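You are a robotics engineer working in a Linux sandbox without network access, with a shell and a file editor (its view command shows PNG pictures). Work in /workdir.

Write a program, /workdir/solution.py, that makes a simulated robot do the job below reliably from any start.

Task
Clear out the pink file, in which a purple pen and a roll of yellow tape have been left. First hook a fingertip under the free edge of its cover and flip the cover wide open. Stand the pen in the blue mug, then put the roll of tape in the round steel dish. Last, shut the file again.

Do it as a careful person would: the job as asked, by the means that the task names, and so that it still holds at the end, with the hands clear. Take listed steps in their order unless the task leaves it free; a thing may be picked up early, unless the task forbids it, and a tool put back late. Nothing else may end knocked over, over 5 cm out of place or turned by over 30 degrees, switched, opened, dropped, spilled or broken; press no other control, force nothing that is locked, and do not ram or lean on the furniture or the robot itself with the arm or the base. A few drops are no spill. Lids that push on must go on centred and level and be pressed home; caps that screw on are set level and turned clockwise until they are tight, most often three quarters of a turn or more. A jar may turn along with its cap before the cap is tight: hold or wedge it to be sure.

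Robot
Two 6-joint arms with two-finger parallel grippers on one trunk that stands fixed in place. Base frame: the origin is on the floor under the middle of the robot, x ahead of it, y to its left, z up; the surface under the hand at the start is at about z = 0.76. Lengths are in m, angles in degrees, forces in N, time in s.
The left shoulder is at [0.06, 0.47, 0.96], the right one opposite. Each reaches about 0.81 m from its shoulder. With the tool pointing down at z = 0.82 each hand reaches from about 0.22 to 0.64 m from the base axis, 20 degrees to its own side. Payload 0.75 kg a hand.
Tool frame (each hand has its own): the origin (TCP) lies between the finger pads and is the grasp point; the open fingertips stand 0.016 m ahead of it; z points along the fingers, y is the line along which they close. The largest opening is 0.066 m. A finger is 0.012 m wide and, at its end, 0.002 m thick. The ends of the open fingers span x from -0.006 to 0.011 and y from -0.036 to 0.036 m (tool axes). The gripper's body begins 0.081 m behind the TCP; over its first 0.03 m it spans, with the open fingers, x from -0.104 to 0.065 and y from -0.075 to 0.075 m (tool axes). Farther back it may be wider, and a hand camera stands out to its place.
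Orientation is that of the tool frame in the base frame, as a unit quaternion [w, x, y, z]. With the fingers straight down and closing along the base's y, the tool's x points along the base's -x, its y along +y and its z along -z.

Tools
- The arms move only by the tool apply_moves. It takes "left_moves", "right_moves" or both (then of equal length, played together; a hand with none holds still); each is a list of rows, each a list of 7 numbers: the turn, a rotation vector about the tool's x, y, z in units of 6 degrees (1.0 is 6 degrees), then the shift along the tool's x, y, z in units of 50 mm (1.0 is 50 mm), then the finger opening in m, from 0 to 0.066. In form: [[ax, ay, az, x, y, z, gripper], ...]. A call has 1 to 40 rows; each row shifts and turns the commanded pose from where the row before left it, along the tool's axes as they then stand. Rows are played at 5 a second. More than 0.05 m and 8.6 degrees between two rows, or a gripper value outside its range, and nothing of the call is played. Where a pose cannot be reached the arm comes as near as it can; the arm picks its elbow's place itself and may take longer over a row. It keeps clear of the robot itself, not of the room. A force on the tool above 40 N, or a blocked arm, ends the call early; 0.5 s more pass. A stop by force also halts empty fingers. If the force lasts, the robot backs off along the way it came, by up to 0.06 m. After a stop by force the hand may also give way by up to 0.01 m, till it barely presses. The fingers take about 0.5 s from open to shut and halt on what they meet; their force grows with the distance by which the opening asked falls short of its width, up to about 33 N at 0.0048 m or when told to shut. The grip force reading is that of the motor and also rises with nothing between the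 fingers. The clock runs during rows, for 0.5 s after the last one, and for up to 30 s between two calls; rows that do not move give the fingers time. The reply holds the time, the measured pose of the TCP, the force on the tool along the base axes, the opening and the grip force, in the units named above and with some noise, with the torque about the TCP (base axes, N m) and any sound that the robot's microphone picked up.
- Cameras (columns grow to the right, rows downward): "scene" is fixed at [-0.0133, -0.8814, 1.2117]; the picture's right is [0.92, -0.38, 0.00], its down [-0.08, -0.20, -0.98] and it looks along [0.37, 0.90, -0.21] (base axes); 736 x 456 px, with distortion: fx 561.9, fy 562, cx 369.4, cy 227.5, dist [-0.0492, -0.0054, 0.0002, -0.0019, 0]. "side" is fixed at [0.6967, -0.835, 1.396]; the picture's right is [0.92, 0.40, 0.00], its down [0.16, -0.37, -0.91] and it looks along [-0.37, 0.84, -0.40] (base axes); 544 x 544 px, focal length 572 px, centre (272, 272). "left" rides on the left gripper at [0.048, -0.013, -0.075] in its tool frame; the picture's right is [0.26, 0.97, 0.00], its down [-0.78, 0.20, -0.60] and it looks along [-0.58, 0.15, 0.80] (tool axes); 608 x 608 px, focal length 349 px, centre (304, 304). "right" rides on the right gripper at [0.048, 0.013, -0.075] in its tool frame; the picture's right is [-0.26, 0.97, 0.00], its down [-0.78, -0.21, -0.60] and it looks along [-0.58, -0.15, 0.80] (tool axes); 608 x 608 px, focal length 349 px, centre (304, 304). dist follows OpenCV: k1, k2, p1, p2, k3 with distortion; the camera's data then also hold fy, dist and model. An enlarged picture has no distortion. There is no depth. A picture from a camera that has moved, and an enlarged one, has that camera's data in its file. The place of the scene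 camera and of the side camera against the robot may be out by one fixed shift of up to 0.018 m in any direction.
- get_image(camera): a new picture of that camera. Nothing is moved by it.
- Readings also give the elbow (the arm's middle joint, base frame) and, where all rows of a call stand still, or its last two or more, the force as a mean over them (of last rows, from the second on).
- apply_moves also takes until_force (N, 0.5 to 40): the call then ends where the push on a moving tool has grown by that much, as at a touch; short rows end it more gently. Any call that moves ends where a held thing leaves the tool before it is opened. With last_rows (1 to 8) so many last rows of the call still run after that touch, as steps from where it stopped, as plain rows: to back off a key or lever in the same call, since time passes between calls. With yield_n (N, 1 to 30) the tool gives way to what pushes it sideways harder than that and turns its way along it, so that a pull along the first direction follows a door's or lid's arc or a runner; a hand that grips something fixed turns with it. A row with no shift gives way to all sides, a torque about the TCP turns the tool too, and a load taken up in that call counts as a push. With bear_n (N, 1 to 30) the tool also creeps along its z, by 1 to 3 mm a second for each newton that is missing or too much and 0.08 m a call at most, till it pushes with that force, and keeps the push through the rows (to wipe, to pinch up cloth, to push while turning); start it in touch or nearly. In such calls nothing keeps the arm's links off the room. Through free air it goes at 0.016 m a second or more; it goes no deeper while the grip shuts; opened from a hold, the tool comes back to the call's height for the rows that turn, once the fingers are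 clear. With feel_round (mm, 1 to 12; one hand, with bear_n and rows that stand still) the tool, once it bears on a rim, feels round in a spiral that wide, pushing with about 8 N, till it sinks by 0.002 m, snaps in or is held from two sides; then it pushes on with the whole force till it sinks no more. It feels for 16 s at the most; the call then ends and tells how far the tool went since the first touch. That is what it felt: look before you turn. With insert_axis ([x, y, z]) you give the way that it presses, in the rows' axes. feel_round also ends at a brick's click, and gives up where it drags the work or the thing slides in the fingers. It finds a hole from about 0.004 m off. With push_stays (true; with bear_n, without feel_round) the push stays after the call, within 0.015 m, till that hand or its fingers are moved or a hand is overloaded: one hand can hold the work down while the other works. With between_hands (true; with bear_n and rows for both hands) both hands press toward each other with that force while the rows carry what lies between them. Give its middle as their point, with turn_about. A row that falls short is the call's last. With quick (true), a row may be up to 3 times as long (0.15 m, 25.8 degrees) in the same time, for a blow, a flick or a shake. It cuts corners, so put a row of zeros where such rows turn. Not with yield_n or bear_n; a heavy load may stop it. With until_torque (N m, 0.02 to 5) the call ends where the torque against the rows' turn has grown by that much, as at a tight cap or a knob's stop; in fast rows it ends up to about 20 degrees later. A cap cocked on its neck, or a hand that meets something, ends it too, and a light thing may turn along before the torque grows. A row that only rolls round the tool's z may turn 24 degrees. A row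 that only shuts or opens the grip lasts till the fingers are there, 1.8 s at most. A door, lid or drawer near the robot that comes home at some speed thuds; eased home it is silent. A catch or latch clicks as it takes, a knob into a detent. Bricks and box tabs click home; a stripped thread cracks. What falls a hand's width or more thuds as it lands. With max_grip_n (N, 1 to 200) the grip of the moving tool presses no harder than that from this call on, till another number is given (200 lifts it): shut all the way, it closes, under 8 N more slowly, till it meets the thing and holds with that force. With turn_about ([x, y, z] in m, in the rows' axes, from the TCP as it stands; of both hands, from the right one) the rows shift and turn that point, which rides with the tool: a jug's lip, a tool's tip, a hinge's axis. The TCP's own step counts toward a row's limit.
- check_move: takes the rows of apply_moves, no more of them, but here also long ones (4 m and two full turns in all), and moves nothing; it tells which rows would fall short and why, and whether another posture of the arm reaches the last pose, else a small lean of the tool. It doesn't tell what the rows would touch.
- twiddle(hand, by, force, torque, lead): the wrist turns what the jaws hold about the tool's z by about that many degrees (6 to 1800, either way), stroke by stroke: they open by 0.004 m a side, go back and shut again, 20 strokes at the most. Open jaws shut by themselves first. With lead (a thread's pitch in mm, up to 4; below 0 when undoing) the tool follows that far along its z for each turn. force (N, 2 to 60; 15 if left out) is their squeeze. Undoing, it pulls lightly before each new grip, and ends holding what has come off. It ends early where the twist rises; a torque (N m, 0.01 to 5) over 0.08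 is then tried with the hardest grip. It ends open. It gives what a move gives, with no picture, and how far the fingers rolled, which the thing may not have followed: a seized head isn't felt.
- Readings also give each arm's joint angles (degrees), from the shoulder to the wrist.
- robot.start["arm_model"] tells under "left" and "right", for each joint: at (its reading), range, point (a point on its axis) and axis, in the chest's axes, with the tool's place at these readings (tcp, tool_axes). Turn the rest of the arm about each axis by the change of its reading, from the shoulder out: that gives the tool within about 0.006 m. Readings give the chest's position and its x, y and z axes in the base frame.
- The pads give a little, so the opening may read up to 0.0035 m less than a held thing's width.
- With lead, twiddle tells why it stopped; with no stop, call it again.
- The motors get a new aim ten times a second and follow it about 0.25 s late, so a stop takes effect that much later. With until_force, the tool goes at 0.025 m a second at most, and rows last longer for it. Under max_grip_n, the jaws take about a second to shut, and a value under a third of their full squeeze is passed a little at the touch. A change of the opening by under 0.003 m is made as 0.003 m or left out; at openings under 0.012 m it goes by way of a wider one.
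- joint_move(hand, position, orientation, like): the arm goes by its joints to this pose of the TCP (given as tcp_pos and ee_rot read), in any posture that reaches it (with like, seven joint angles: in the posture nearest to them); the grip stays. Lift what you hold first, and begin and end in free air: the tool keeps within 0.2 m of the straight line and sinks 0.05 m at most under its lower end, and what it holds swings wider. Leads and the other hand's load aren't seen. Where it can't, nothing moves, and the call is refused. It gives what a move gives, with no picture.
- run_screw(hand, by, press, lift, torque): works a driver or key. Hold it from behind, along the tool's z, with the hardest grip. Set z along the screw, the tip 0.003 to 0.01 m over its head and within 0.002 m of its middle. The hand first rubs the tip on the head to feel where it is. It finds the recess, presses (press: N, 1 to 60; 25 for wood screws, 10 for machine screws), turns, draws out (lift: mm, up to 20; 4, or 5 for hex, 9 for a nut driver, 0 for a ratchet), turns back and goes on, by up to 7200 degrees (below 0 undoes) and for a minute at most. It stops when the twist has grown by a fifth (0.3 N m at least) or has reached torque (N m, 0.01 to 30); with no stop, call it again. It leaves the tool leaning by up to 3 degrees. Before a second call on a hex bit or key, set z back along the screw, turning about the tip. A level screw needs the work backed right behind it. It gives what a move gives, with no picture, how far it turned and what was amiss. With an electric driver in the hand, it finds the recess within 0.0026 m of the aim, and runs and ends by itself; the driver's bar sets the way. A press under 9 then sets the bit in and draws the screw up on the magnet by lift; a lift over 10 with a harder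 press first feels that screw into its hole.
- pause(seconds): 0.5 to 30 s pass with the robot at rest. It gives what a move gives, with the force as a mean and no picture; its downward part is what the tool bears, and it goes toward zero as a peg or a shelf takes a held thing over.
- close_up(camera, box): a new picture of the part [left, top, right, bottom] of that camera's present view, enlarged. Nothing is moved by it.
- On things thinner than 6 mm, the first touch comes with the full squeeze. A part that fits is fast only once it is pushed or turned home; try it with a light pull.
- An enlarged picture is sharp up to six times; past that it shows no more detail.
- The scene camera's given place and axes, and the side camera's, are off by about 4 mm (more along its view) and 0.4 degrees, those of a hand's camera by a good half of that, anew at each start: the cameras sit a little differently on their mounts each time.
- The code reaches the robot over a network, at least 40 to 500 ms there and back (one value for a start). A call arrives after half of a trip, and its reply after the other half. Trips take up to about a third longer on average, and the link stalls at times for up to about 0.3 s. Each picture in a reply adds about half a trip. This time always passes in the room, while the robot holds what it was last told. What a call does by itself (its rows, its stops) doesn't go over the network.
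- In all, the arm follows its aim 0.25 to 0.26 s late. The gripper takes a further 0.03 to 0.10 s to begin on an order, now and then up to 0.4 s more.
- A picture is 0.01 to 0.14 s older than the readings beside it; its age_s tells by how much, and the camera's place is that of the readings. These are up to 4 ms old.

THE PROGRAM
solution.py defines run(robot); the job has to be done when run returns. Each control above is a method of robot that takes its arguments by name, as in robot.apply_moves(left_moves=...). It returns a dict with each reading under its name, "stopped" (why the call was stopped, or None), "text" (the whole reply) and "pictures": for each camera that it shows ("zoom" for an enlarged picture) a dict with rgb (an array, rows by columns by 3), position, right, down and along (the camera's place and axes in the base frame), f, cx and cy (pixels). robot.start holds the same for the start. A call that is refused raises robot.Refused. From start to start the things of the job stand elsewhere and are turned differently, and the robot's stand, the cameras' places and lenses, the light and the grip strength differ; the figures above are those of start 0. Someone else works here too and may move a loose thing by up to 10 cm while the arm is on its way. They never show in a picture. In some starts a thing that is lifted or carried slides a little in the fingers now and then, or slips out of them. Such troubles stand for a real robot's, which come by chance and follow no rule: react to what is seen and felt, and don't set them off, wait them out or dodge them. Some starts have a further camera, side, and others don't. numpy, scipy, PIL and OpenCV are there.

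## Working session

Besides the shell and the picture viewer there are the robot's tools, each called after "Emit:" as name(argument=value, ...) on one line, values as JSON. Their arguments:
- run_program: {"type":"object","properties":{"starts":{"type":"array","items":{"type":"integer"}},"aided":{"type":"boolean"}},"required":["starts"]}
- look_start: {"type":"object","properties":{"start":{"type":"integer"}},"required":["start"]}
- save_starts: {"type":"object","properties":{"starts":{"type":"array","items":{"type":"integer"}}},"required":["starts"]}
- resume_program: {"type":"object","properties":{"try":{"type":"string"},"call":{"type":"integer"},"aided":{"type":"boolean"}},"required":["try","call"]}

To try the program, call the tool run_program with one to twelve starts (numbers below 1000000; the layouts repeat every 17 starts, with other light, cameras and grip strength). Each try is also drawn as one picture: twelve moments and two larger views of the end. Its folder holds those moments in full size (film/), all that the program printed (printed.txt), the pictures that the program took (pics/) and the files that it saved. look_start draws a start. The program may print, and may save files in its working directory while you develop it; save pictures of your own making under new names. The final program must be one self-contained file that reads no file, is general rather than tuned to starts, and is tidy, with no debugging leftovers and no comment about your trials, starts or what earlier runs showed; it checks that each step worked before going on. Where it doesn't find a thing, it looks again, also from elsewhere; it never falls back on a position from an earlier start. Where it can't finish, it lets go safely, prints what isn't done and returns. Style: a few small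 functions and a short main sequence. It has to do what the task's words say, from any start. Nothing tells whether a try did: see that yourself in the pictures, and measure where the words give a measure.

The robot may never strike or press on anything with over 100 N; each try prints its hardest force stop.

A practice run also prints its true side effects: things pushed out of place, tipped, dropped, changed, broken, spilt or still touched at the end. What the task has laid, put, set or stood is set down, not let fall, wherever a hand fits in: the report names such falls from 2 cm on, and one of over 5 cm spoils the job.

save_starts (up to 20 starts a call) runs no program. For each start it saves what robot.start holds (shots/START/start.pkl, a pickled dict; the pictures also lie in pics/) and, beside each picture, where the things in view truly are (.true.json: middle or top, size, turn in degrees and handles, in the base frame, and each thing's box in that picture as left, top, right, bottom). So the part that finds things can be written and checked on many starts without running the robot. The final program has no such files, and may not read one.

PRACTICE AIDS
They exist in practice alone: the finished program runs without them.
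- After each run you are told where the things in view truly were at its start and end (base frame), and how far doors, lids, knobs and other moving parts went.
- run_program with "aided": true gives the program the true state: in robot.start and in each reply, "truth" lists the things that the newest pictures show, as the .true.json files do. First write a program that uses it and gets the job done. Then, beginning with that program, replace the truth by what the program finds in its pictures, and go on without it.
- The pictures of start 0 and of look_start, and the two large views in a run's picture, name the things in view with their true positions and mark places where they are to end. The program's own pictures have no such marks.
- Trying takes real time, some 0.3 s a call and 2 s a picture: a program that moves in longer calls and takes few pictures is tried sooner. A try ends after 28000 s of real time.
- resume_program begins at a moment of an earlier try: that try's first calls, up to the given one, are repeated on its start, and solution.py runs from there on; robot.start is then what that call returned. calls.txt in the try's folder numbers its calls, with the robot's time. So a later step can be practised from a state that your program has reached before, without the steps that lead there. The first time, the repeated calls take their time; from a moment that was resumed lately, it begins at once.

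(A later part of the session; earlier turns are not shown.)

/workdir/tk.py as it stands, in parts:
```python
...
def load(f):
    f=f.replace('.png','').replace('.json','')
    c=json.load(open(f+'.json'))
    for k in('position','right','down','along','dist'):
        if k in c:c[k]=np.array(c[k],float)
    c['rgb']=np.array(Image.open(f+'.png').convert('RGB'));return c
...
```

View /workdir/runs/038_start1022/film.png

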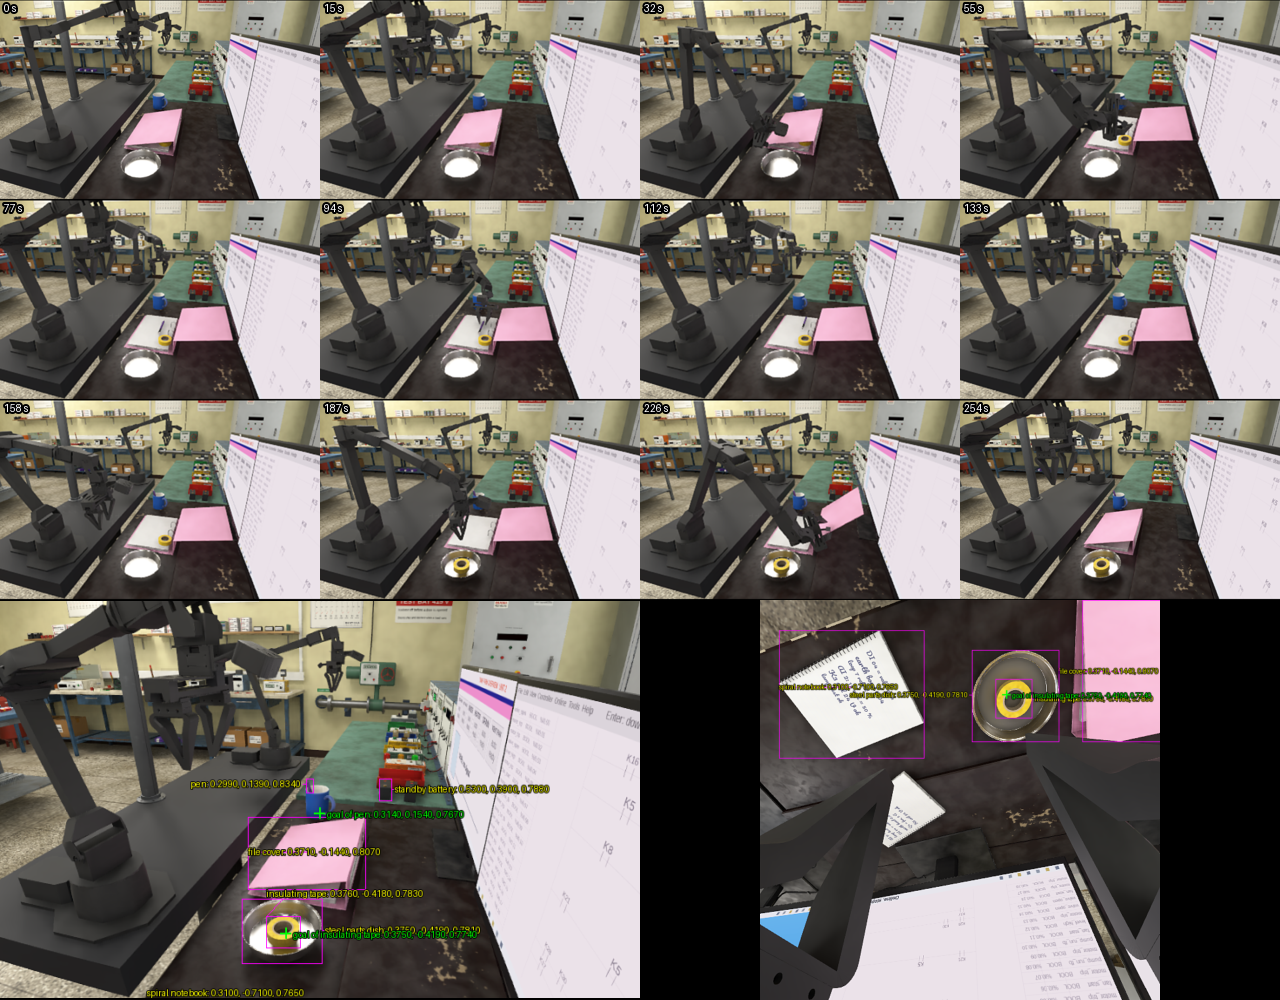

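```bash
cd /workdir && cp solution.py solution_v2_final.py && cp -r src src_bak6 && cat mont.py; ls runs/038_start1022/film runs/038_start1022/pics | head -90; sed -n 45,85p runs/038_start1022/calls.txt
```

```text
import sys
from PIL import Image, ImageDraw
def mont(files,out,cols=3,W=600):
    ims=[Image.open(f).convert('RGB') for f in files]
    ims=[i.resize((W,int(i.height*W/i.width))) for i in ims]
    H=max(i.height for i in ims); rows=(len(ims)+cols-1)//cols
    m=Image.new('RGB',(W*min(cols,len(ims)),H*rows))
    d=ImageDraw.Draw(m)
    for k,i in enumerate(ims):
        m.paste(i,((k%cols)*W,(k//cols)*H)); d.text(((k%cols)*W+3,(k//cols)*H+3),files[k].replace('runs/','').replace('pics/',''),fill=(0,255,0))
    m.save(out,quality=90)
if __name__=='__main__':
    mont(sys.argv[3:],'v/m.jpg',int(sys.argv[1]),int(sys.argv[2]))
runs/038_start1022/film:
00_0s.png
01_15s.png
02_32s.png
03_55s.png
04_77s.png
05_94s.png
06_112s.png
07_133s.png
08_158s.png
09_187s.png
10_226s.png
11_254s.png

runs/038_start1022/pics:
000_left.json
000_left.png
000_right.json
000_right.png
000_scene.json
000_scene.png
000_side.json
000_side.png
001_scene.json
001_scene.png
005_left.json
005_left.png
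007_left.json
007_left.png
009_left.json
009_left.png
010_left.json
010_left.png
014_right.json
014_right.png
016_right.json
016_right.png
019_right.json
019_right.png
020_right.json
020_right.png
022_right.json
022_right.png
024_right.json
024_right.png
028_right.json
028_right.png
048_right.json
048_right.png
052_left.json
052_left.png
055_left.json
055_left.png
057_left.json
057_left.png
058_left.json
058_left.png
060_left.json
060_left.png
063_left.json
063_left.png
065_left.json
065_left.png
067_left.json
067_left.png
074_left.json
074_left.png
090_left.json
090_left.png
093_left.json
093_left.png
094_left.json
094_left.png
096_left.json
096_left.png
098_left.json
098_left.png
101_left.json
101_left.png
103_left.json
103_left.png
107_left.json
107_left.png
115_left.json
115_left.png
117_left.json
117_left.png
126_left.json
126_left.png
127_left.json
45 78.5 s apply_moves
46 78.6 s get_image
47 79.1 s get_image
48 80.4 s apply_moves
49 80.4 s get_image
50 83.2 s apply_moves
51 83.2 s get_image
52 85.9 s apply_moves
53 85.9 s get_image
54 87.2 s apply_moves
55 87.3 s get_image
56 89.0 s apply_moves
57 90.0 s apply_moves
58 90.8 s apply_moves
59 91.5 s apply_moves
60 92.3 s apply_moves
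61 92.4 s get_image
62 93.6 s apply_moves
63 94.4 s apply_moves
64 96.2 s apply_moves
65 99.1 s apply_moves
66 100.5 s apply_moves
67 101.9 s apply_moves
68 103.1 s apply_moves
69 104.4 s apply_moves
70 105.3 s joint_move
71 106.5 s apply_moves
72 107.2 s joint_move
73 109.7 s apply_moves
74 109.8 s get_image
75 112.2 s apply_moves
76 112.3 s get_image
77 112.9 s get_image
78 114.0 s apply_moves
79 114.0 s get_image
80 116.7 s apply_moves
81 116.7 s get_image
82 118.8 s apply_moves
83 118.8 s get_image
84 120.2 s apply_moves
85 120.3 s get_image
```

Emit:
run_program(starts=[1028,1029,1030,1031,1032,1033,1034,1035,1036,1037,1038,1039])

```text
start 1028: the program ran to its end; ended at 231 s after 152 calls; force stops 0; side effects: none; picture: runs/039_start1028/film.png
truly, at the start (base frame, m): file cover middle [0.371, 0.15, 0.807], turned to -14.5 degrees (shut -15.0, open 170.0); mug blue top [0.38, 0.495, 0.767], turned -31.0 degrees; insulating tape middle [0.435, 0.055, 0.785], turned -90.0 degrees; parts dish top [0.338, -0.183, 0.774], turned 78.0 degrees; spiral notebook middle [0.31, -0.41, 0.765], turned 6.0 degrees; lever arch file middle [0.37, 0.15, 0.797], turned -180.0 degrees
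truly, at the end (base frame, m): file cover middle [0.37, 0.153, 0.807], turned to -14.5 degrees (shut -15.0, open 170.0); pen middle [0.385, 0.487, 0.825], turned 87.0 degrees; mug blue top [0.38, 0.495, 0.767], turned -31.0 degrees; insulating tape middle [0.341, -0.182, 0.783], turned -61.0 degrees; parts dish top [0.338, -0.183, 0.774], turned 78.0 degrees; mug middle [0.395, 0.486, 0.807], turned -31.0 degrees; spiral notebook middle [0.31, -0.41, 0.765], turned 6.0 degrees
truly, parts that move: file cover turns from -15 (shut) to 170 (open) degrees: -14.5 at the start, -14.5 to 170 on the way, -14.5 at the end; left monitor power button slides from 0 (shut) to 2 (open) mm: -0 at the start, -0 to -0 on the way, -0 at the end
All done.

start 1029: the program ran to its end; ended at 261 s after 154 calls; force stops 0; side effects: none; picture: runs/039_start1029/film.png
truly, at the start (base frame, m): file cover middle [0.371, 0.1, 0.807], turned to -14.5 degrees (shut -15.0, open 170.0); insulating tape middle [0.435, 0.005, 0.785], turned -90.0 degrees; parts dish top [0.336, -0.188, 0.774], turned -33.0 degrees; spiral notebook middle [0.31, -0.46, 0.765], turned 6.0 degrees; lever arch file middle [0.37, 0.1, 0.797], turned -180.0 degrees; mug middle [0.462, 0.357, 0.807], turned -89.0 degrees
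truly, at the end (base frame, m): file cover middle [0.371, 0.103, 0.807], turned to -14.5 degrees (shut -15.0, open 170.0); pen middle [0.451, 0.395, 0.833], turned -67.0 degrees; insulating tape middle [0.34, -0.187, 0.783], turned -87.0 degrees; parts dish top [0.336, -0.188, 0.774], turned -33.0 degrees; spiral notebook middle [0.31, -0.46, 0.765], turned 6.0 degrees; mug middle [0.462, 0.357, 0.807], turned -89.0 degrees
truly, parts that move: file cover turns from -15 (shut) to 170 (open) degrees: -14.5 at the start, -14.5 to 170 on the way, -14.5 at the end; left monitor power button slides from 0 (shut) to 2 (open) mm: -0 at the start, -0 to -0 on the way, -0 at the end
All done.

start 1030: the program ran to its end; ended at 263 s after 170 calls; force stops 0; side effects: none; picture: runs/039_start1030/film.png
truly, at the start (base frame, m): file cover middle [0.371, 0.15, 0.807], turned to -14.5 degrees (shut -15.0, open 170.0); insulating tape middle [0.435, 0.055, 0.785], turned -90.0 degrees; parts dish top [0.338, -0.176, 0.774], turned -56.0 degrees; spiral notebook middle [0.31, -0.41, 0.765], turned 6.0 degrees; lever arch file middle [0.37, 0.15, 0.797], turned -180.0 degrees; mug middle [0.436, 0.44, 0.807], turned -2.0 degrees
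truly, at the end (base frame, m): file cover middle [0.37, 0.154, 0.807], turned to -14.5 degrees (shut -15.0, open 170.0); pen middle [0.438, 0.45, 0.835], turned -155.0 degrees; insulating tape middle [0.337, -0.176, 0.783], turned -56.0 degrees; parts dish top [0.338, -0.176, 0.774], turned -56.0 degrees; mug middle [0.436, 0.44, 0.807], turned -2.0 degrees; spiral notebook middle [0.31, -0.41, 0.765], turned 6.0 degrees
truly, parts that move: file cover turns from -15 (shut) to 170 (open) degrees: -14.5 at the start, -14.5 to 170 on the way, -14.5 at the end; left monitor power button slides from 0 (shut) to 2 (open) mm: -0 at the start, -0 to -0 on the way, -0 at the end
Trouble: the pen is not where it was.
All done.

start 1031: the program ran to its end; ended at 222 s after 156 calls; force stops 0; side effects: none; picture: runs/039_start1031/film.png
truly, at the start (base frame, m): file cover middle [0.371, -0.15, 0.807], turned to -14.5 degrees (shut -15.0, open 170.0); mug blue top [0.365, 0.12, 0.767], turned 63.0 degrees; insulating tape middle [0.435, -0.245, 0.785], turned -90.0 degrees; parts dish top [0.308, -0.435, 0.774], turned 59.0 degrees; steel parts dish middle [0.308, -0.435, 0.781], turned 59.0 degrees; lever arch file middle [0.37, -0.15, 0.797], turned 180.0 degrees; standby battery middle [0.53, 0.39, 0.788], turned -87.0 degrees
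truly, at the end (base frame, m): file cover middle [0.371, -0.143, 0.807], turned to -14.5 degrees (shut -15.0, open 170.0); pen middle [0.358, 0.116, 0.825], turned 38.0 degrees; mug blue top [0.365, 0.12, 0.767], turned 63.0 degrees; insulating tape middle [0.309, -0.432, 0.783], turned -113.0 degrees; parts dish top [0.308, -0.435, 0.774], turned 59.0 degrees; steel parts dish middle [0.308, -0.435, 0.781], turned 59.0 degrees; spiral notebook middle [0.31, -0.71, 0.765], turned 6.0 degrees; standby battery middle [0.53, 0.39, 0.788], turned -87.0 degrees
truly, parts that move: file cover turns from -15 (shut) to 170 (open) degrees: -14.5 at the start, -14.5 to 170 on the way, -14.5 at the end; left monitor power button slides from 0 (shut) to 2 (open) mm: -0 at the start, -0 to -0 on the way, -0 at the end
All done.

start 1032: the program ran to its end; ended at 258 s after 155 calls; force stops 0; side effects: none; picture: runs/039_start1032/film.png
truly, at the start (base frame, m): file cover middle [0.371, 0.15, 0.807], turned to -14.5 degrees (shut -15.0, open 170.0); mug blue top [0.319, 0.403, 0.767], turned -30.0 degrees; insulating tape middle [0.435, 0.055, 0.785], turned -90.0 degrees; parts dish top [0.296, -0.139, 0.774], turned 4.0 degrees; spiral notebook middle [0.31, -0.41, 0.765], turned 6.0 degrees; mug middle [0.334, 0.394, 0.807], turned -30.0 degrees; lever arch file middle [0.37, 0.15, 0.797], turned -180.0 degrees
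truly, at the end (base frame, m): file cover middle [0.369, 0.154, 0.807], turned to -14.5 degrees (shut -15.0, open 170.0); pen middle [0.324, 0.393, 0.826], turned 67.0 degrees; mug blue top [0.319, 0.403, 0.767], turned -30.0 degrees; insulating tape middle [0.302, -0.138, 0.783], turned -89.0 degrees; parts dish top [0.296, -0.139, 0.774], turned 4.0 degrees; mug middle [0.334, 0.394, 0.807], turned -30.0 degrees; spiral notebook middle [0.31, -0.41, 0.765], turned 6.0 degrees
truly, parts that move: file cover turns from -15 (shut) to 170 (open) degrees: -14.5 at the start, -14.5 to 170 on the way, -14.5 at the end; left monitor power button slides from 0 (shut) to 2 (open) mm: -0 at the start, -0 to -0 on the way, -0 at the end
All done.

start 1033: the program ran to its end; ended at 243 s after 154 calls; force stops 0; side effects: none; picture: runs/039_start1033/film.png
truly, at the start (base frame, m): file cover middle [0.371, 0.15, 0.807], turned to -14.5 degrees (shut -15.0, open 170.0); mug blue top [0.362, 0.424, 0.767], turned -92.0 degrees; insulating tape middle [0.435, 0.055, 0.785], turned -90.0 degrees; parts dish top [0.389, -0.171, 0.774], turned -117.0 degrees; spiral notebook middle [0.31, -0.41, 0.765], turned 6.0 degrees; lever arch file middle [0.37, 0.15, 0.797], turned -180.0 degrees; mug middle [0.361, 0.406, 0.807], turned -92.0 degrees
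truly, at the end (base frame, m): file cover middle [0.371, 0.152, 0.807], turned to -14.5 degrees (shut -15.0, open 170.0); pen middle [0.362, 0.447, 0.833], turned -88.0 degrees; mug blue top [0.362, 0.424, 0.767], turned -92.0 degrees; insulating tape middle [0.392, -0.17, 0.783], turned -94.0 degrees; parts dish top [0.389, -0.171, 0.774], turned -117.0 degrees; mug middle [0.361, 0.406, 0.807], turned -92.0 degrees; spiral notebook middle [0.31, -0.41, 0.765], turned 6.0 degrees
truly, parts that move: file cover turns from -15 (shut) to 170 (open) degrees: -14.5 at the start, -14.5 to 170 on the way, -14.5 at the end; left monitor power button slides from 0 (shut) to 2 (open) mm: -0 at the start, -0 to -0 on the way, -0 at the end
All done.

start 1034: the program ran to its end; ended at 277 s after 153 calls; force stops 0; side effects: none; picture: runs/039_start1034/film.png
truly, at the start (base frame, m): file cover middle [0.371, 0.15, 0.807], turned to -14.5 degrees (shut -15.0, open 170.0); mug blue top [0.453, 0.505, 0.767], turned -169.0 degrees; insulating tape middle [0.435, 0.055, 0.785], turned -90.0 degrees; parts dish top [0.305, -0.172, 0.774], turned 124.0 degrees; spiral notebook middle [0.31, -0.41, 0.765], turned 6.0 degrees; lever arch file middle [0.37, 0.15, 0.797], turned -180.0 degrees
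truly, at the end (base frame, m): file cover middle [0.371, 0.153, 0.807], turned to -14.5 degrees (shut -15.0, open 170.0); pen middle [0.466, 0.522, 0.834], turned -120.0 degrees; mug blue top [0.453, 0.505, 0.767], turned -169.0 degrees; insulating tape middle [0.31, -0.168, 0.783], turned -57.0 degrees; parts dish top [0.305, -0.172, 0.774], turned 125.0 degrees; mug middle [0.435, 0.502, 0.807], turned -169.0 degrees; spiral notebook middle [0.31, -0.41, 0.765], turned 6.0 degrees
truly, parts that move: file cover turns from -15 (shut) to 170 (open) degrees: -14.5 at the start, -14.5 to 170 on the way, -14.5 at the end; left monitor power button slides from 0 (shut) to 2 (open) mm: -0 at the start, -0 to -0 on the way, -0 at the end; annunciator reset button slides from 0 (shut) to 4 (open) mm: -0 at the start, -0 to -0 on the way, -0 at the end
All done.

start 1035: the program ran to its end; ended at 227 s after 155 calls; force stops 0; side effects: none; picture: runs/039_start1035/film.png
truly, at the start (base frame, m): file cover middle [0.371, 0.15, 0.807], turned to -14.5 degrees (shut -15.0, open 170.0); mug blue top [0.311, 0.387, 0.767], turned 120.0 degrees; insulating tape middle [0.435, 0.055, 0.785], turned -90.0 degrees; parts dish top [0.421, -0.177, 0.774], turned -56.0 degrees; spiral notebook middle [0.31, -0.41, 0.765], turned 6.0 degrees; mug middle [0.302, 0.403, 0.807], turned 120.0 degrees; lever arch file middle [0.37, 0.15, 0.797], turned -180.0 degrees
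truly, at the end (base frame, m): file cover middle [0.371, 0.153, 0.807], turned to -14.5 degrees (shut -15.0, open 170.0); pen middle [0.309, 0.408, 0.833], turned -82.0 degrees; mug blue top [0.311, 0.387, 0.767], turned 120.0 degrees; insulating tape middle [0.427, -0.177, 0.783], turned -98.0 degrees; parts dish top [0.421, -0.177, 0.774], turned -56.0 degrees; mug middle [0.302, 0.403, 0.807], turned 120.0 degrees; spiral notebook middle [0.31, -0.41, 0.765], turned 6.0 degrees
truly, parts that move: file cover turns from -15 (shut) to 170 (open) degrees: -14.5 at the start, -14.5 to 170 on the way, -14.5 at the end; left monitor power button slides from 0 (shut) to 2 (open) mm: -0 at the start, -0 to -0 on the way, -0 at the end
All done.

start 1036: the program ran to its end; ended at 251 s after 150 calls; force stops 0; side effects: none; picture: runs/039_start1036/film.png
truly, at the start (base frame, m): file cover middle [0.371, 0.1, 0.807], turned to -14.5 degrees (shut -15.0, open 170.0); mug blue top [0.368, 0.348, 0.767], turned 0.0 degrees; insulating tape middle [0.435, 0.005, 0.785], turned -90.0 degrees; parts dish top [0.294, -0.188, 0.774], turned -163.0 degrees; spiral notebook middle [0.31, -0.46, 0.765], turned 6.0 degrees; mug middle [0.386, 0.348, 0.807], turned 0.0 degrees; lever arch file middle [0.37, 0.1, 0.797], turned -180.0 degrees
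truly, at the end (base frame, m): file cover middle [0.372, 0.103, 0.807], turned to -14.5 degrees (shut -15.0, open 170.0); pen middle [0.37, 0.337, 0.825], turned 59.0 degrees; mug blue top [0.368, 0.348, 0.767], turned 0.0 degrees; insulating tape middle [0.298, -0.184, 0.783], turned -85.0 degrees; parts dish top [0.294, -0.188, 0.774], turned -163.0 degrees; spiral notebook middle [0.31, -0.46, 0.765], turned 6.0 degrees; mug middle [0.386, 0.348, 0.807], turned 0.0 degrees
truly, parts that move: file cover turns from -15 (shut) to 170 (open) degrees: -14.5 at the start, -14.5 to 170 on the way, -14.5 at the end; left monitor power button slides from 0 (shut) to 2 (open) mm: -0 at the start, -0 to -0 on the way, -0 at the end
All done.

start 1037: the program ran to its end; ended at 251 s after 176 calls; force stops 0; side effects: none; picture: runs/039_start1037/film.png
truly, at the start (base frame, m): file cover middle [0.371, 0.15, 0.807], turned to -14.5 degrees (shut -15.0, open 170.0); mug blue top [0.394, 0.441, 0.767], turned -90.0 degrees; insulating tape middle [0.435, 0.055, 0.785], turned -90.0 degrees; parts dish top [0.372, -0.147, 0.774], turned -147.0 degrees; spiral notebook middle [0.31, -0.41, 0.765], turned 6.0 degrees; lever arch file middle [0.37, 0.15, 0.797], turned -180.0 degrees; mug middle [0.394, 0.423, 0.807], turned -90.0 degrees
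truly, at the end (base frame, m): file cover middle [0.373, 0.155, 0.807], turned to -14.5 degrees (shut -15.0, open 170.0); pen middle [0.384, 0.422, 0.834], turned 65.0 degrees; mug blue top [0.394, 0.441, 0.767], turned -90.0 degrees; insulating tape middle [0.372, -0.148, 0.783], turned -99.0 degrees; parts dish top [0.372, -0.147, 0.774], turned -147.0 degrees; mug middle [0.394, 0.423, 0.807], turned -90.0 degrees; spiral notebook middle [0.31, -0.41, 0.765], turned 6.0 degrees
truly, parts that move: file cover turns from -15 (shut) to 170 (open) degrees: -14.5 at the start, -14.5 to 170 on the way, -14.5 at the end; left monitor power button slides from 0 (shut) to 2 (open) mm: -0 at the start, -0 to -0 on the way, -0 at the end
Trouble: the pen has shifted.
All done.

start 1038: the program ran to its end; ended at 278 s after 155 calls; force stops 0; side effects: none; picture: runs/039_start1038/film.png
truly, at the start (base frame, m): file cover middle [0.371, 0.15, 0.807], turned to -14.5 degrees (shut -15.0, open 170.0); mug blue top [0.313, 0.448, 0.767], turned 101.0 degrees; insulating tape middle [0.435, 0.055, 0.785], turned -90.0 degrees; parts dish top [0.263, -0.145, 0.774], turned 22.0 degrees; spiral notebook middle [0.31, -0.41, 0.765], turned 6.0 degrees; lever arch file middle [0.37, 0.15, 0.797], turned -180.0 degrees; mug middle [0.31, 0.466, 0.807], turned 101.0 degrees
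truly, at the end (base frame, m): file cover middle [0.371, 0.154, 0.807], turned to -14.5 degrees (shut -15.0, open 170.0); pen middle [0.311, 0.44, 0.825], turned 71.0 degrees; mug blue top [0.313, 0.448, 0.767], turned 101.0 degrees; insulating tape middle [0.268, -0.145, 0.783], turned -57.0 degrees; parts dish top [0.263, -0.145, 0.774], turned 23.0 degrees; mug middle [0.31, 0.466, 0.807], turned 101.0 degrees; spiral notebook middle [0.31, -0.41, 0.765], turned 6.0 degrees
truly, parts that move: file cover turns from -15 (shut) to 170 (open) degrees: -14.5 at the start, -14.5 to 170 on the way, -14.5 at the end; left monitor power button slides from 0 (shut) to 2 (open) mm: -0 at the start, -0 to -0 on the way, -0 at the end
All done.

start 1039: the program ran to its end; ended at 223 s after 156 calls; force stops 0; side effects: none; picture: runs/039_start1039/film.png
truly, at the start (base frame, m): file cover middle [0.371, -0.15, 0.807], turned to -14.5 degrees (shut -15.0, open 170.0); mug blue top [0.314, 0.154, 0.767], turned -30.0 degrees; insulating tape middle [0.435, -0.245, 0.785], turned -90.0 degrees; parts dish top [0.375, -0.419, 0.774], turned -6.0 degrees; lever arch file middle [0.37, -0.15, 0.797], turned 180.0 degrees
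truly, at the end (base frame, m): file cover middle [0.368, -0.144, 0.807], turned to -14.5 degrees (shut -15.0, open 170.0); pen middle [0.312, 0.146, 0.826], turned 42.0 degrees; mug blue top [0.314, 0.154, 0.767], turned -30.0 degrees; insulating tape middle [0.38, -0.417, 0.783], turned -116.0 degrees; parts dish top [0.375, -0.419, 0.774], turned -6.0 degrees; steel parts dish middle [0.375, -0.419, 0.781], turned -6.0 degrees; spiral notebook middle [0.31, -0.71, 0.765], turned 6.0 degrees; standby battery middle [0.53, 0.39, 0.788], turned -87.0 degrees
truly, parts that move: file cover turns from -15 (shut) to 170 (open) degrees: -14.5 at the start, -14.5 to 170 on the way, -14.5 at the end; left monitor power button slides from 0 (shut) to 2 (open) mm: -0 at the start, -0 to -0 on the way, -0 at the end
All done.
```

Emit:
run_program(starts=[1040,1041,1042,1043,1045,1046,1095,1112,1129,1146,1163,1180])

```text
start 1040: the program ran to its end; ended at 272 s after 153 calls; force stops 0; side effects: none; picture: runs/040_start1040/film.png
truly, at the start (base frame, m): file cover middle [0.371, -0.15, 0.807], turned to -14.5 degrees (shut -15.0, open 170.0); mug blue top [0.422, 0.175, 0.767], turned -48.0 degrees; insulating tape middle [0.435, -0.245, 0.785], turned -90.0 degrees; parts dish top [0.416, -0.427, 0.774], turned 24.0 degrees; steel parts dish middle [0.416, -0.427, 0.781], turned 24.0 degrees; lever arch file middle [0.37, -0.15, 0.797], turned -180.0 degrees; standby battery middle [0.53, 0.39, 0.788], turned -87.0 degrees
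truly, at the end (base frame, m): file cover middle [0.37, -0.145, 0.807], turned to -14.5 degrees (shut -15.0, open 170.0); pen middle [0.443, 0.178, 0.834], turned -167.0 degrees; mug blue top [0.422, 0.175, 0.767], turned -48.0 degrees; insulating tape middle [0.421, -0.424, 0.783], turned -120.0 degrees; parts dish top [0.416, -0.427, 0.774], turned 24.0 degrees; steel parts dish middle [0.416, -0.427, 0.781], turned 24.0 degrees; spiral notebook middle [0.31, -0.71, 0.765], turned 6.0 degrees
truly, parts that move: file cover turns from -15 (shut) to 170 (open) degrees: -14.5 at the start, -14.5 to 170 on the way, -14.5 at the end; left monitor power button slides from 0 (shut) to 2 (open) mm: -0 at the start, -0 to -0 on the way, -0 at the end; annunciator reset button slides from 0 (shut) to 4 (open) mm: -0 at the start, -0 to -0 on the way, -0 at the end
All done.

start 1041: the program ran to its end; ended at 276 s after 177 calls; force stops 0; side effects: none; picture: runs/040_start1041/film.png
truly, at the start (base frame, m): file cover middle [0.371, 0.15, 0.807], turned to -14.5 degrees (shut -15.0, open 170.0); mug blue top [0.425, 0.447, 0.767], turned 20.0 degrees; insulating tape middle [0.435, 0.055, 0.785], turned -90.0 degrees; parts dish top [0.409, -0.117, 0.774], turned 179.0 degrees; spiral notebook middle [0.31, -0.41, 0.765], turned 6.0 degrees; lever arch file middle [0.37, 0.15, 0.797], turned -180.0 degrees
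truly, at the end (base frame, m): file cover middle [0.371, 0.153, 0.807], turned to -14.5 degrees (shut -15.0, open 170.0); pen middle [0.426, 0.425, 0.834], turned 97.0 degrees; insulating tape middle [0.409, -0.116, 0.783], turned -101.0 degrees; parts dish top [0.409, -0.117, 0.774], turned 179.0 degrees; mug middle [0.442, 0.453, 0.807], turned 20.0 degrees; spiral notebook middle [0.31, -0.41, 0.765], turned 6.0 degrees
truly, parts that move: file cover turns from -15 (shut) to 170 (open) degrees: -14.5 at the start, -14.5 to 170 on the way, -14.5 at the end; left monitor power button slides from 0 (shut) to 2 (open) mm: -0 at the start, -0 to -0 on the way, -0 at the end
Trouble: the pen has shifted.
All done.

start 1042: the program ran to its end; ended at 258 s after 155 calls; force stops 0; side effects: none; picture: runs/040_start1042/film.png
truly, at the start (base frame, m): file cover middle [0.371, -0.15, 0.807], turned to -14.5 degrees (shut -15.0, open 170.0); mug blue top [0.344, 0.097, 0.767], turned 162.0 degrees; insulating tape middle [0.435, -0.245, 0.785], turned -90.0 degrees; parts dish top [0.432, -0.48, 0.774], turned -78.0 degrees; lever arch file middle [0.37, -0.15, 0.797], turned -180.0 degrees; standby battery middle [0.53, 0.39, 0.788], turned -87.0 degrees
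truly, at the end (base frame, m): file cover middle [0.37, -0.145, 0.807], turned to -14.5 degrees (shut -15.0, open 170.0); pen middle [0.354, 0.119, 0.835], turned -118.0 degrees; mug blue top [0.344, 0.097, 0.767], turned 162.0 degrees; insulating tape middle [0.436, -0.479, 0.783], turned -123.0 degrees; parts dish top [0.432, -0.48, 0.774], turned -78.0 degrees; steel parts dish middle [0.432, -0.48, 0.781], turned -78.0 degrees; spiral notebook middle [0.31, -0.71, 0.765], turned 6.0 degrees
truly, parts that move: file cover turns from -15 (shut) to 170 (open) degrees: -14.5 at the start, -14.5 to 170 on the way, -14.5 at the end; left monitor power button slides from 0 (shut) to 2 (open) mm: -0 at the start, -0 to -0 on the way, -0 at the end
All done.

start 1043: the program ran to its end; ended at 229 s after 151 calls; force stops 0; side effects: none; picture: runs/040_start1043/film.png
truly, at the start (base frame, m): file cover middle [0.371, 0.15, 0.807], turned to -14.5 degrees (shut -15.0, open 170.0); mug blue top [0.438, 0.469, 0.767], turned -83.0 degrees; insulating tape middle [0.435, 0.055, 0.785], turned -90.0 degrees; parts dish top [0.412, -0.125, 0.774], turned 0.0 degrees; spiral notebook middle [0.31, -0.41, 0.765], turned 6.0 degrees; mug middle [0.44, 0.451, 0.807], turned -83.0 degrees; lever arch file middle [0.37, 0.15, 0.797], turned -180.0 degrees
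truly, at the end (base frame, m): file cover middle [0.371, 0.153, 0.807], turned to -14.5 degrees (shut -15.0, open 170.0); pen middle [0.425, 0.487, 0.833], turned -56.0 degrees; mug blue top [0.438, 0.469, 0.767], turned -83.0 degrees; insulating tape middle [0.417, -0.123, 0.783], turned -91.0 degrees; parts dish top [0.412, -0.125, 0.774], turned 0.0 degrees; mug middle [0.44, 0.451, 0.807], turned -83.0 degrees; spiral notebook middle [0.31, -0.41, 0.765], turned 6.0 degrees
truly, parts that move: file cover turns from -15 (shut) to 170 (open) degrees: -14.5 at the start, -14.5 to 170 on the way, -14.5 at the end; left monitor power button slides from 0 (shut) to 2 (open) mm: -0 at the start, -0 to -0 on the way, -0 at the end; annunciator reset button slides from 0 (shut) to 4 (open) mm: -0 at the start, -0 to -0 on the way, -0 at the end
All done.

start 1045: the program ran to its end; ended at 256 s after 154 calls; force stops 0; side effects: none; picture: runs/040_start1045/film.png
truly, at the start (base frame, m): file cover middle [0.371, 0.15, 0.807], turned to -14.5 degrees (shut -15.0, open 170.0); mug blue top [0.38, 0.495, 0.767], turned -31.0 degrees; insulating tape middle [0.435, 0.055, 0.785], turned -90.0 degrees; parts dish top [0.338, -0.183, 0.774], turned 78.0 degrees; spiral notebook middle [0.31, -0.41, 0.765], turned 6.0 degrees; mug middle [0.395, 0.486, 0.807], turned -31.0 degrees; lever arch file middle [0.37, 0.15, 0.797], turned -180.0 degrees
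truly, at the end (base frame, m): file cover middle [0.37, 0.154, 0.807], turned to -14.5 degrees (shut -15.0, open 170.0); pen middle [0.37, 0.515, 0.834], turned -61.0 degrees; mug blue top [0.38, 0.495, 0.767], turned -31.0 degrees; insulating tape middle [0.338, -0.184, 0.783], turned -71.0 degrees; parts dish top [0.338, -0.183, 0.774], turned 78.0 degrees; mug middle [0.395, 0.486, 0.807], turned -31.0 degrees; spiral notebook middle [0.31, -0.41, 0.765], turned 6.0 degrees
truly, parts that move: file cover turns from -15 (shut) to 170 (open) degrees: -14.5 at the start, -14.5 to 170 on the way, -14.5 at the end; left monitor power button slides from 0 (shut) to 2 (open) mm: -0 at the start, -0 to -0 on the way, -0 at the end
All done.

start 1046: the program ran to its end; ended at 241 s after 154 calls; force stops 0; side effects: none; picture: runs/040_start1046/film.png
truly, at the start (base frame, m): file cover middle [0.371, 0.1, 0.807], turned to -14.5 degrees (shut -15.0, open 170.0); insulating tape middle [0.435, 0.005, 0.785], turned -90.0 degrees; parts dish top [0.336, -0.188, 0.774], turned -33.0 degrees; spiral notebook middle [0.31, -0.46, 0.765], turned 6.0 degrees; lever arch file middle [0.37, 0.1, 0.797], turned -180.0 degrees; mug middle [0.462, 0.357, 0.807], turned -89.0 degrees
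truly, at the end (base frame, m): file cover middle [0.372, 0.103, 0.807], turned to -14.5 degrees (shut -15.0, open 170.0); pen middle [0.456, 0.382, 0.825], turned -65.0 degrees; insulating tape middle [0.341, -0.187, 0.783], turned -97.0 degrees; parts dish top [0.336, -0.188, 0.774], turned -33.0 degrees; spiral notebook middle [0.31, -0.46, 0.765], turned 6.0 degrees; mug middle [0.462, 0.357, 0.807], turned -89.0 degrees
truly, parts that move: file cover turns from -15 (shut) to 170 (open) degrees: -14.5 at the start, -14.5 to 170 on the way, -14.5 at the end; left monitor power button slides from 0 (shut) to 2 (open) mm: -0 at the start, -0 to -0 on the way, -0 at the end
All done.

start 1095: the program ran to its end; ended at 252 s after 155 calls; force stops 0; side effects: none; picture: runs/040_start1095/film.png
truly, at the start (base frame, m): file cover middle [0.371, 0.2, 0.807], turned to -14.5 degrees (shut -15.0, open 170.0); mug blue top [0.345, 0.544, 0.767], turned -159.0 degrees; insulating tape middle [0.435, 0.105, 0.785], turned -90.0 degrees; parts dish top [0.355, -0.119, 0.774], turned -1.0 degrees; spiral notebook middle [0.31, -0.36, 0.765], turned 6.0 degrees; lever arch file middle [0.37, 0.2, 0.797], turned -180.0 degrees
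truly, at the end (base frame, m): file cover middle [0.371, 0.204, 0.807], turned to -14.5 degrees (shut -15.0, open 170.0); pen middle [0.325, 0.555, 0.834], turned -31.0 degrees; mug blue top [0.345, 0.544, 0.767], turned -159.0 degrees; insulating tape middle [0.358, -0.12, 0.783], turned -68.0 degrees; parts dish top [0.355, -0.119, 0.774], turned -1.0 degrees; mug middle [0.328, 0.538, 0.807], turned -159.0 degrees; spiral notebook middle [0.31, -0.36, 0.765], turned 6.0 degrees
truly, parts that move: file cover turns from -15 (shut) to 170 (open) degrees: -14.5 at the start, -14.5 to 170 on the way, -14.5 at the end; left monitor power button slides from 0 (shut) to 2 (open) mm: -0 at the start, -0 to -0 on the way, -0 at the end
All done.

start 1112: the program ran to its end; ended at 432 s after 230 calls; force stops 0; side effects: none; picture: runs/040_start1112/film.png
truly, at the start (base frame, m): file cover middle [0.371, 0.2, 0.807], turned to -14.5 degrees (shut -15.0, open 170.0); mug blue top [0.345, 0.544, 0.767], turned -159.0 degrees; insulating tape middle [0.435, 0.105, 0.785], turned -90.0 degrees; parts dish top [0.355, -0.119, 0.774], turned -1.0 degrees; spiral notebook middle [0.31, -0.36, 0.765], turned 6.0 degrees; mug middle [0.328, 0.538, 0.807], turned -159.0 degrees; lever arch file middle [0.37, 0.2, 0.797], turned -180.0 degrees
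truly, at the end (base frame, m): file cover middle [0.373, 0.204, 0.807], turned to -14.5 degrees (shut -15.0, open 170.0); pen middle [0.339, 0.537, 0.826], turned 82.0 degrees; mug blue top [0.345, 0.544, 0.767], turned -159.0 degrees; insulating tape middle [0.354, -0.121, 0.783], turned -24.0 degrees; parts dish top [0.355, -0.119, 0.774], turned -1.0 degrees; mug middle [0.328, 0.538, 0.807], turned -159.0 degrees; spiral notebook middle [0.31, -0.36, 0.765], turned 6.0 degrees
truly, parts that move: file cover turns from -15 (shut) to 170 (open) degrees: -14.5 at the start, -14.5 to 170 on the way, -14.5 at the end; left monitor power button slides from 0 (shut) to 2 (open) mm: -0 at the start, -0 to -0 on the way, -0 at the end
Trouble: the pen has shifted.
Trouble: the right arm was stopped: stopped in row 6 (right hand): the held thing left the tool; the commanded pose is now the measured one.
Trouble: the right arm was stopped: stopped in row 6 (right hand): the held thing left the tool; the commanded pose is now the measured one.
All done.

start 1129: the program ran to its end; ended at 272 s after 156 calls; force stops 0; side effects: none; picture: runs/040_start1129/film.png
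truly, at the start (base frame, m): file cover middle [0.371, 0.2, 0.807], turned to -14.5 degrees (shut -15.0, open 170.0); mug blue top [0.345, 0.544, 0.767], turned -159.0 degrees; insulating tape middle [0.435, 0.105, 0.785], turned -90.0 degrees; parts dish top [0.355, -0.119, 0.774], turned -1.0 degrees; spiral notebook middle [0.31, -0.36, 0.765], turned 6.0 degrees; lever arch file middle [0.37, 0.2, 0.797], turned -180.0 degrees; mug middle [0.328, 0.538, 0.807], turned -159.0 degrees
truly, at the end (base frame, m): file cover middle [0.372, 0.204, 0.807], turned to -14.5 degrees (shut -15.0, open 170.0); pen middle [0.34, 0.55, 0.825], turned -57.0 degrees; mug blue top [0.345, 0.544, 0.767], turned -159.0 degrees; insulating tape middle [0.358, -0.119, 0.783], turned -62.0 degrees; parts dish top [0.355, -0.119, 0.774], turned -1.0 degrees; mug middle [0.328, 0.538, 0.807], turned -159.0 degrees; spiral notebook middle [0.31, -0.36, 0.765], turned 6.0 degrees
truly, parts that move: file cover turns from -15 (shut) to 170 (open) degrees: -14.5 at the start, -14.5 to 170 on the way, -14.5 at the end; left monitor power button slides from 0 (shut) to 2 (open) mm: -0 at the start, -0 to -0 on the way, -0 at the end
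All done.

start 1146: the program ran to its end; ended at 248 s after 156 calls; force stops 0; side effects: none; picture: runs/040_start1146/film.png
truly, at the start (base frame, m): file cover middle [0.371, 0.2, 0.807], turned to -14.5 degrees (shut -15.0, open 170.0); mug blue top [0.345, 0.544, 0.767], turned -159.0 degrees; insulating tape middle [0.435, 0.105, 0.785], turned -90.0 degrees; parts dish top [0.355, -0.119, 0.774], turned -1.0 degrees; mug middle [0.328, 0.538, 0.807], turned -159.0 degrees; spiral notebook middle [0.31, -0.36, 0.765], turned 6.0 degrees; lever arch file middle [0.37, 0.2, 0.797], turned -180.0 degrees; monitor middle [0.785, 0.314, 1.014], turned -91.0 degrees
truly, at the end (base frame, m): file cover middle [0.372, 0.203, 0.807], turned to -14.5 degrees (shut -15.0, open 170.0); pen middle [0.343, 0.536, 0.825], turned 96.0 degrees; mug blue top [0.345, 0.544, 0.767], turned -159.0 degrees; insulating tape middle [0.358, -0.118, 0.783], turned -58.0 degrees; parts dish top [0.355, -0.119, 0.774], turned -1.0 degrees; mug middle [0.328, 0.538, 0.807], turned -159.0 degrees; spiral notebook middle [0.31, -0.36, 0.765], turned 6.0 degrees
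truly, parts that move: file cover turns from -15 (shut) to 170 (open) degrees: -14.5 at the start, -14.5 to 170 on the way, -14.5 at the end; left monitor power button slides from 0 (shut) to 2 (open) mm: -0 at the start, -0 to -0 on the way, -0 at the end
All done.

start 1163: the program ran to its end; ended at 243 s after 156 calls; force stops 0; side effects: none; picture: runs/040_start1163/film.png
truly, at the start (base frame, m): file cover middle [0.371, 0.2, 0.807], turned to -14.5 degrees (shut -15.0, open 170.0); mug blue top [0.345, 0.544, 0.767], turned -159.0 degrees; insulating tape middle [0.435, 0.105, 0.785], turned -90.0 degrees; parts dish top [0.355, -0.119, 0.774], turned -1.0 degrees; spiral notebook middle [0.31, -0.36, 0.765], turned 6.0 degrees; mug middle [0.328, 0.538, 0.807], turned -159.0 degrees; lever arch file middle [0.37, 0.2, 0.797], turned -180.0 degrees
truly, at the end (base frame, m): file cover middle [0.371, 0.203, 0.807], turned to -14.5 degrees (shut -15.0, open 170.0); pen middle [0.343, 0.522, 0.835], turned 82.0 degrees; mug blue top [0.345, 0.544, 0.767], turned -159.0 degrees; insulating tape middle [0.356, -0.124, 0.783], turned -69.0 degrees; parts dish top [0.355, -0.119, 0.774], turned -1.0 degrees; mug middle [0.328, 0.538, 0.807], turned -159.0 degrees; spiral notebook middle [0.31, -0.36, 0.765], turned 6.0 degrees
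truly, parts that move: file cover turns from -15 (shut) to 170 (open) degrees: -14.5 at the start, -14.5 to 170 on the way, -14.5 at the end; left monitor power button slides from 0 (shut) to 2 (open) mm: -0 at the start, -0 to -0 on the way, -0 at the end
All done.

start 1180: the program ran to its end; ended at 329 s after 168 calls; force stops 0; side effects: none; picture: runs/040_start1180/film.png
truly, at the start (base frame, m): file cover middle [0.371, 0.2, 0.807], turned to -14.5 degrees (shut -15.0, open 170.0); mug blue top [0.345, 0.544, 0.767], turned -159.0 degrees; insulating tape middle [0.435, 0.105, 0.785], turned -90.0 degrees; parts dish top [0.355, -0.119, 0.774], turned -1.0 degrees; spiral notebook middle [0.31, -0.36, 0.765], turned 6.0 degrees; lever arch file middle [0.37, 0.2, 0.797], turned -180.0 degrees; mug middle [0.328, 0.538, 0.807], turned -159.0 degrees
truly, at the end (base frame, m): file cover middle [0.371, 0.203, 0.807], turned to -14.5 degrees (shut -15.0, open 170.0); pen middle [0.348, 0.524, 0.833], turned 100.0 degrees; mug blue top [0.345, 0.544, 0.767], turned -159.0 degrees; insulating tape middle [0.357, -0.115, 0.783], turned -57.0 degrees; parts dish top [0.355, -0.119, 0.774], turned -1.0 degrees; mug middle [0.328, 0.538, 0.807], turned -159.0 degrees; spiral notebook middle [0.31, -0.36, 0.765], turned 6.0 degrees
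truly, parts that move: file cover turns from -15 (shut) to 170 (open) degrees: -14.5 at the start, -14.5 to 170 on the way, -14.5 at the end; left monitor power button slides from 0 (shut) to 2 (open) mm: -0 at the start, -0 to -0 on the way, -0 at the end
Trouble: the pen is not where it was.
All done.
```

```bash
cd /workdir && cmp solution.py solution_v2_final.py && cmp solution.py runs/040_start1112/solution.py && echo same; cat runs/040_start1112/printed.txt; grep -n joint_move runs/040_start1112/calls.txt; ls runs/040_start1112/pics | grep right.png | tr '\n' ' '
```

```text
same
Trouble: the pen has shifted.
Trouble: the right arm was stopped: stopped in row 6 (right hand): the held thing left the tool; the commanded pose is now the measured one.
Trouble: the right arm was stopped: stopped in row 6 (right hand): the held thing left the tool; the commanded pose is now the measured one.
All done.
63:63 116.7 s joint_move
65:65 119.3 s joint_move
125:125 228.2 s joint_move
130:130 236.4 s joint_move
151:151 278.2 s joint_move
156:156 286.6 s joint_move
000_right.png 013_right.png 015_right.png 018_right.png 019_right.png 021_right.png 024_right.png 028_right.png 045_right.png 127_right.png 130_right.png 132_right.png 133_right.png 135_right.png 137_right.png 140_right.png 142_right.png 145_right.png 159_right.png 161_right.png 162_right.png 165_right.png 167_right.png 169_right.png 172_right.png 175_right.png 188_right.png 191_right.png 192_right.png 194_right.png 196_right.png 199_right.png 201_right.png 204_right.png 210_right.png 212_right.png 220_right.png 221_right.png 223_right.png 228_right.png 230_right.png 267_right.png 
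```

View /workdir/runs/040_start1112/film.png

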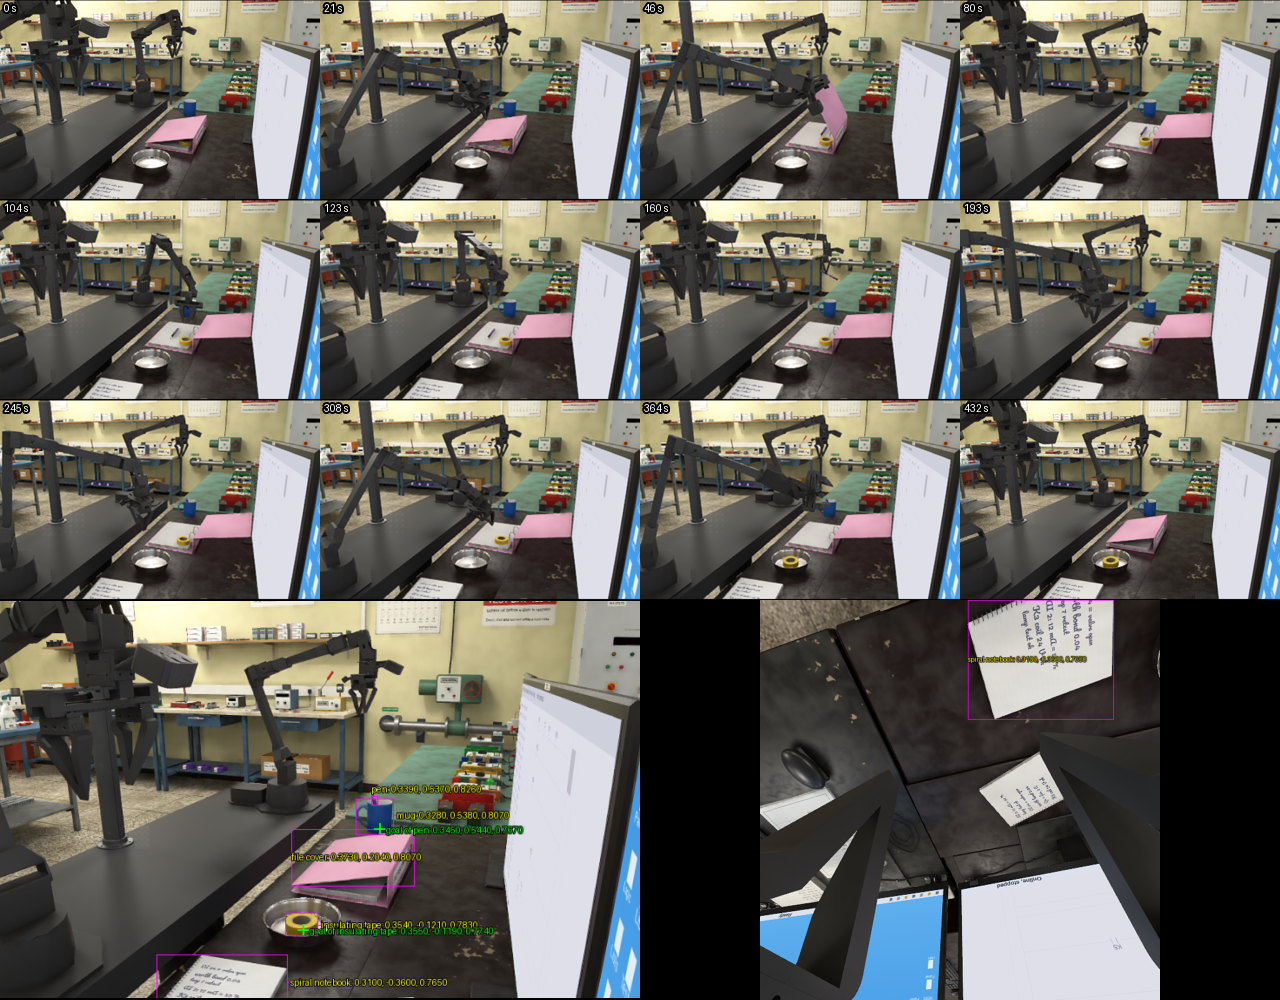

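```bash
cd /workdir && P=runs/040_start1112/pics && python3 mont.py 4 400 $P/142_right.png $P/145_right.png $P/172_right.png $P/175_right.png $P/201_right.png $P/204_right.png $P/210_right.png $P/212_right.png && sed -n 112,126p runs/040_start1112/calls.txt && python3 -c "
import json
for n in (145,175,204):
    d=json.load(open(f'runs/040_start1112/pics/{n}_right.json'));print(n,{k:d[k] for k in ('position','along')})"
```

```text
112 201.1 s apply_moves
113 201.5 s get_image
114 208.1 s apply_moves
115 208.6 s get_image
116 212.8 s apply_moves
117 213.2 s get_image
118 217.7 s apply_moves
119 219.0 s apply_moves
120 219.3 s get_image
121 220.8 s apply_moves
122 223.0 s apply_moves
123 225.5 s apply_moves
124 227.0 s apply_moves
125 228.2 s joint_move
126 229.8 s apply_moves
145 {'position': [0.3525, 0.045, 0.85], 'along': [0.6452, 0.6736, -0.3606]}
175 {'position': [0.3404, 0.0444, 0.8493], 'along': [0.6334, 0.6826, -0.3646]}
204 {'position': [0.3316, 0.0473, 0.8495], 'along': [0.6214, 0.6957, -0.3605]}
```

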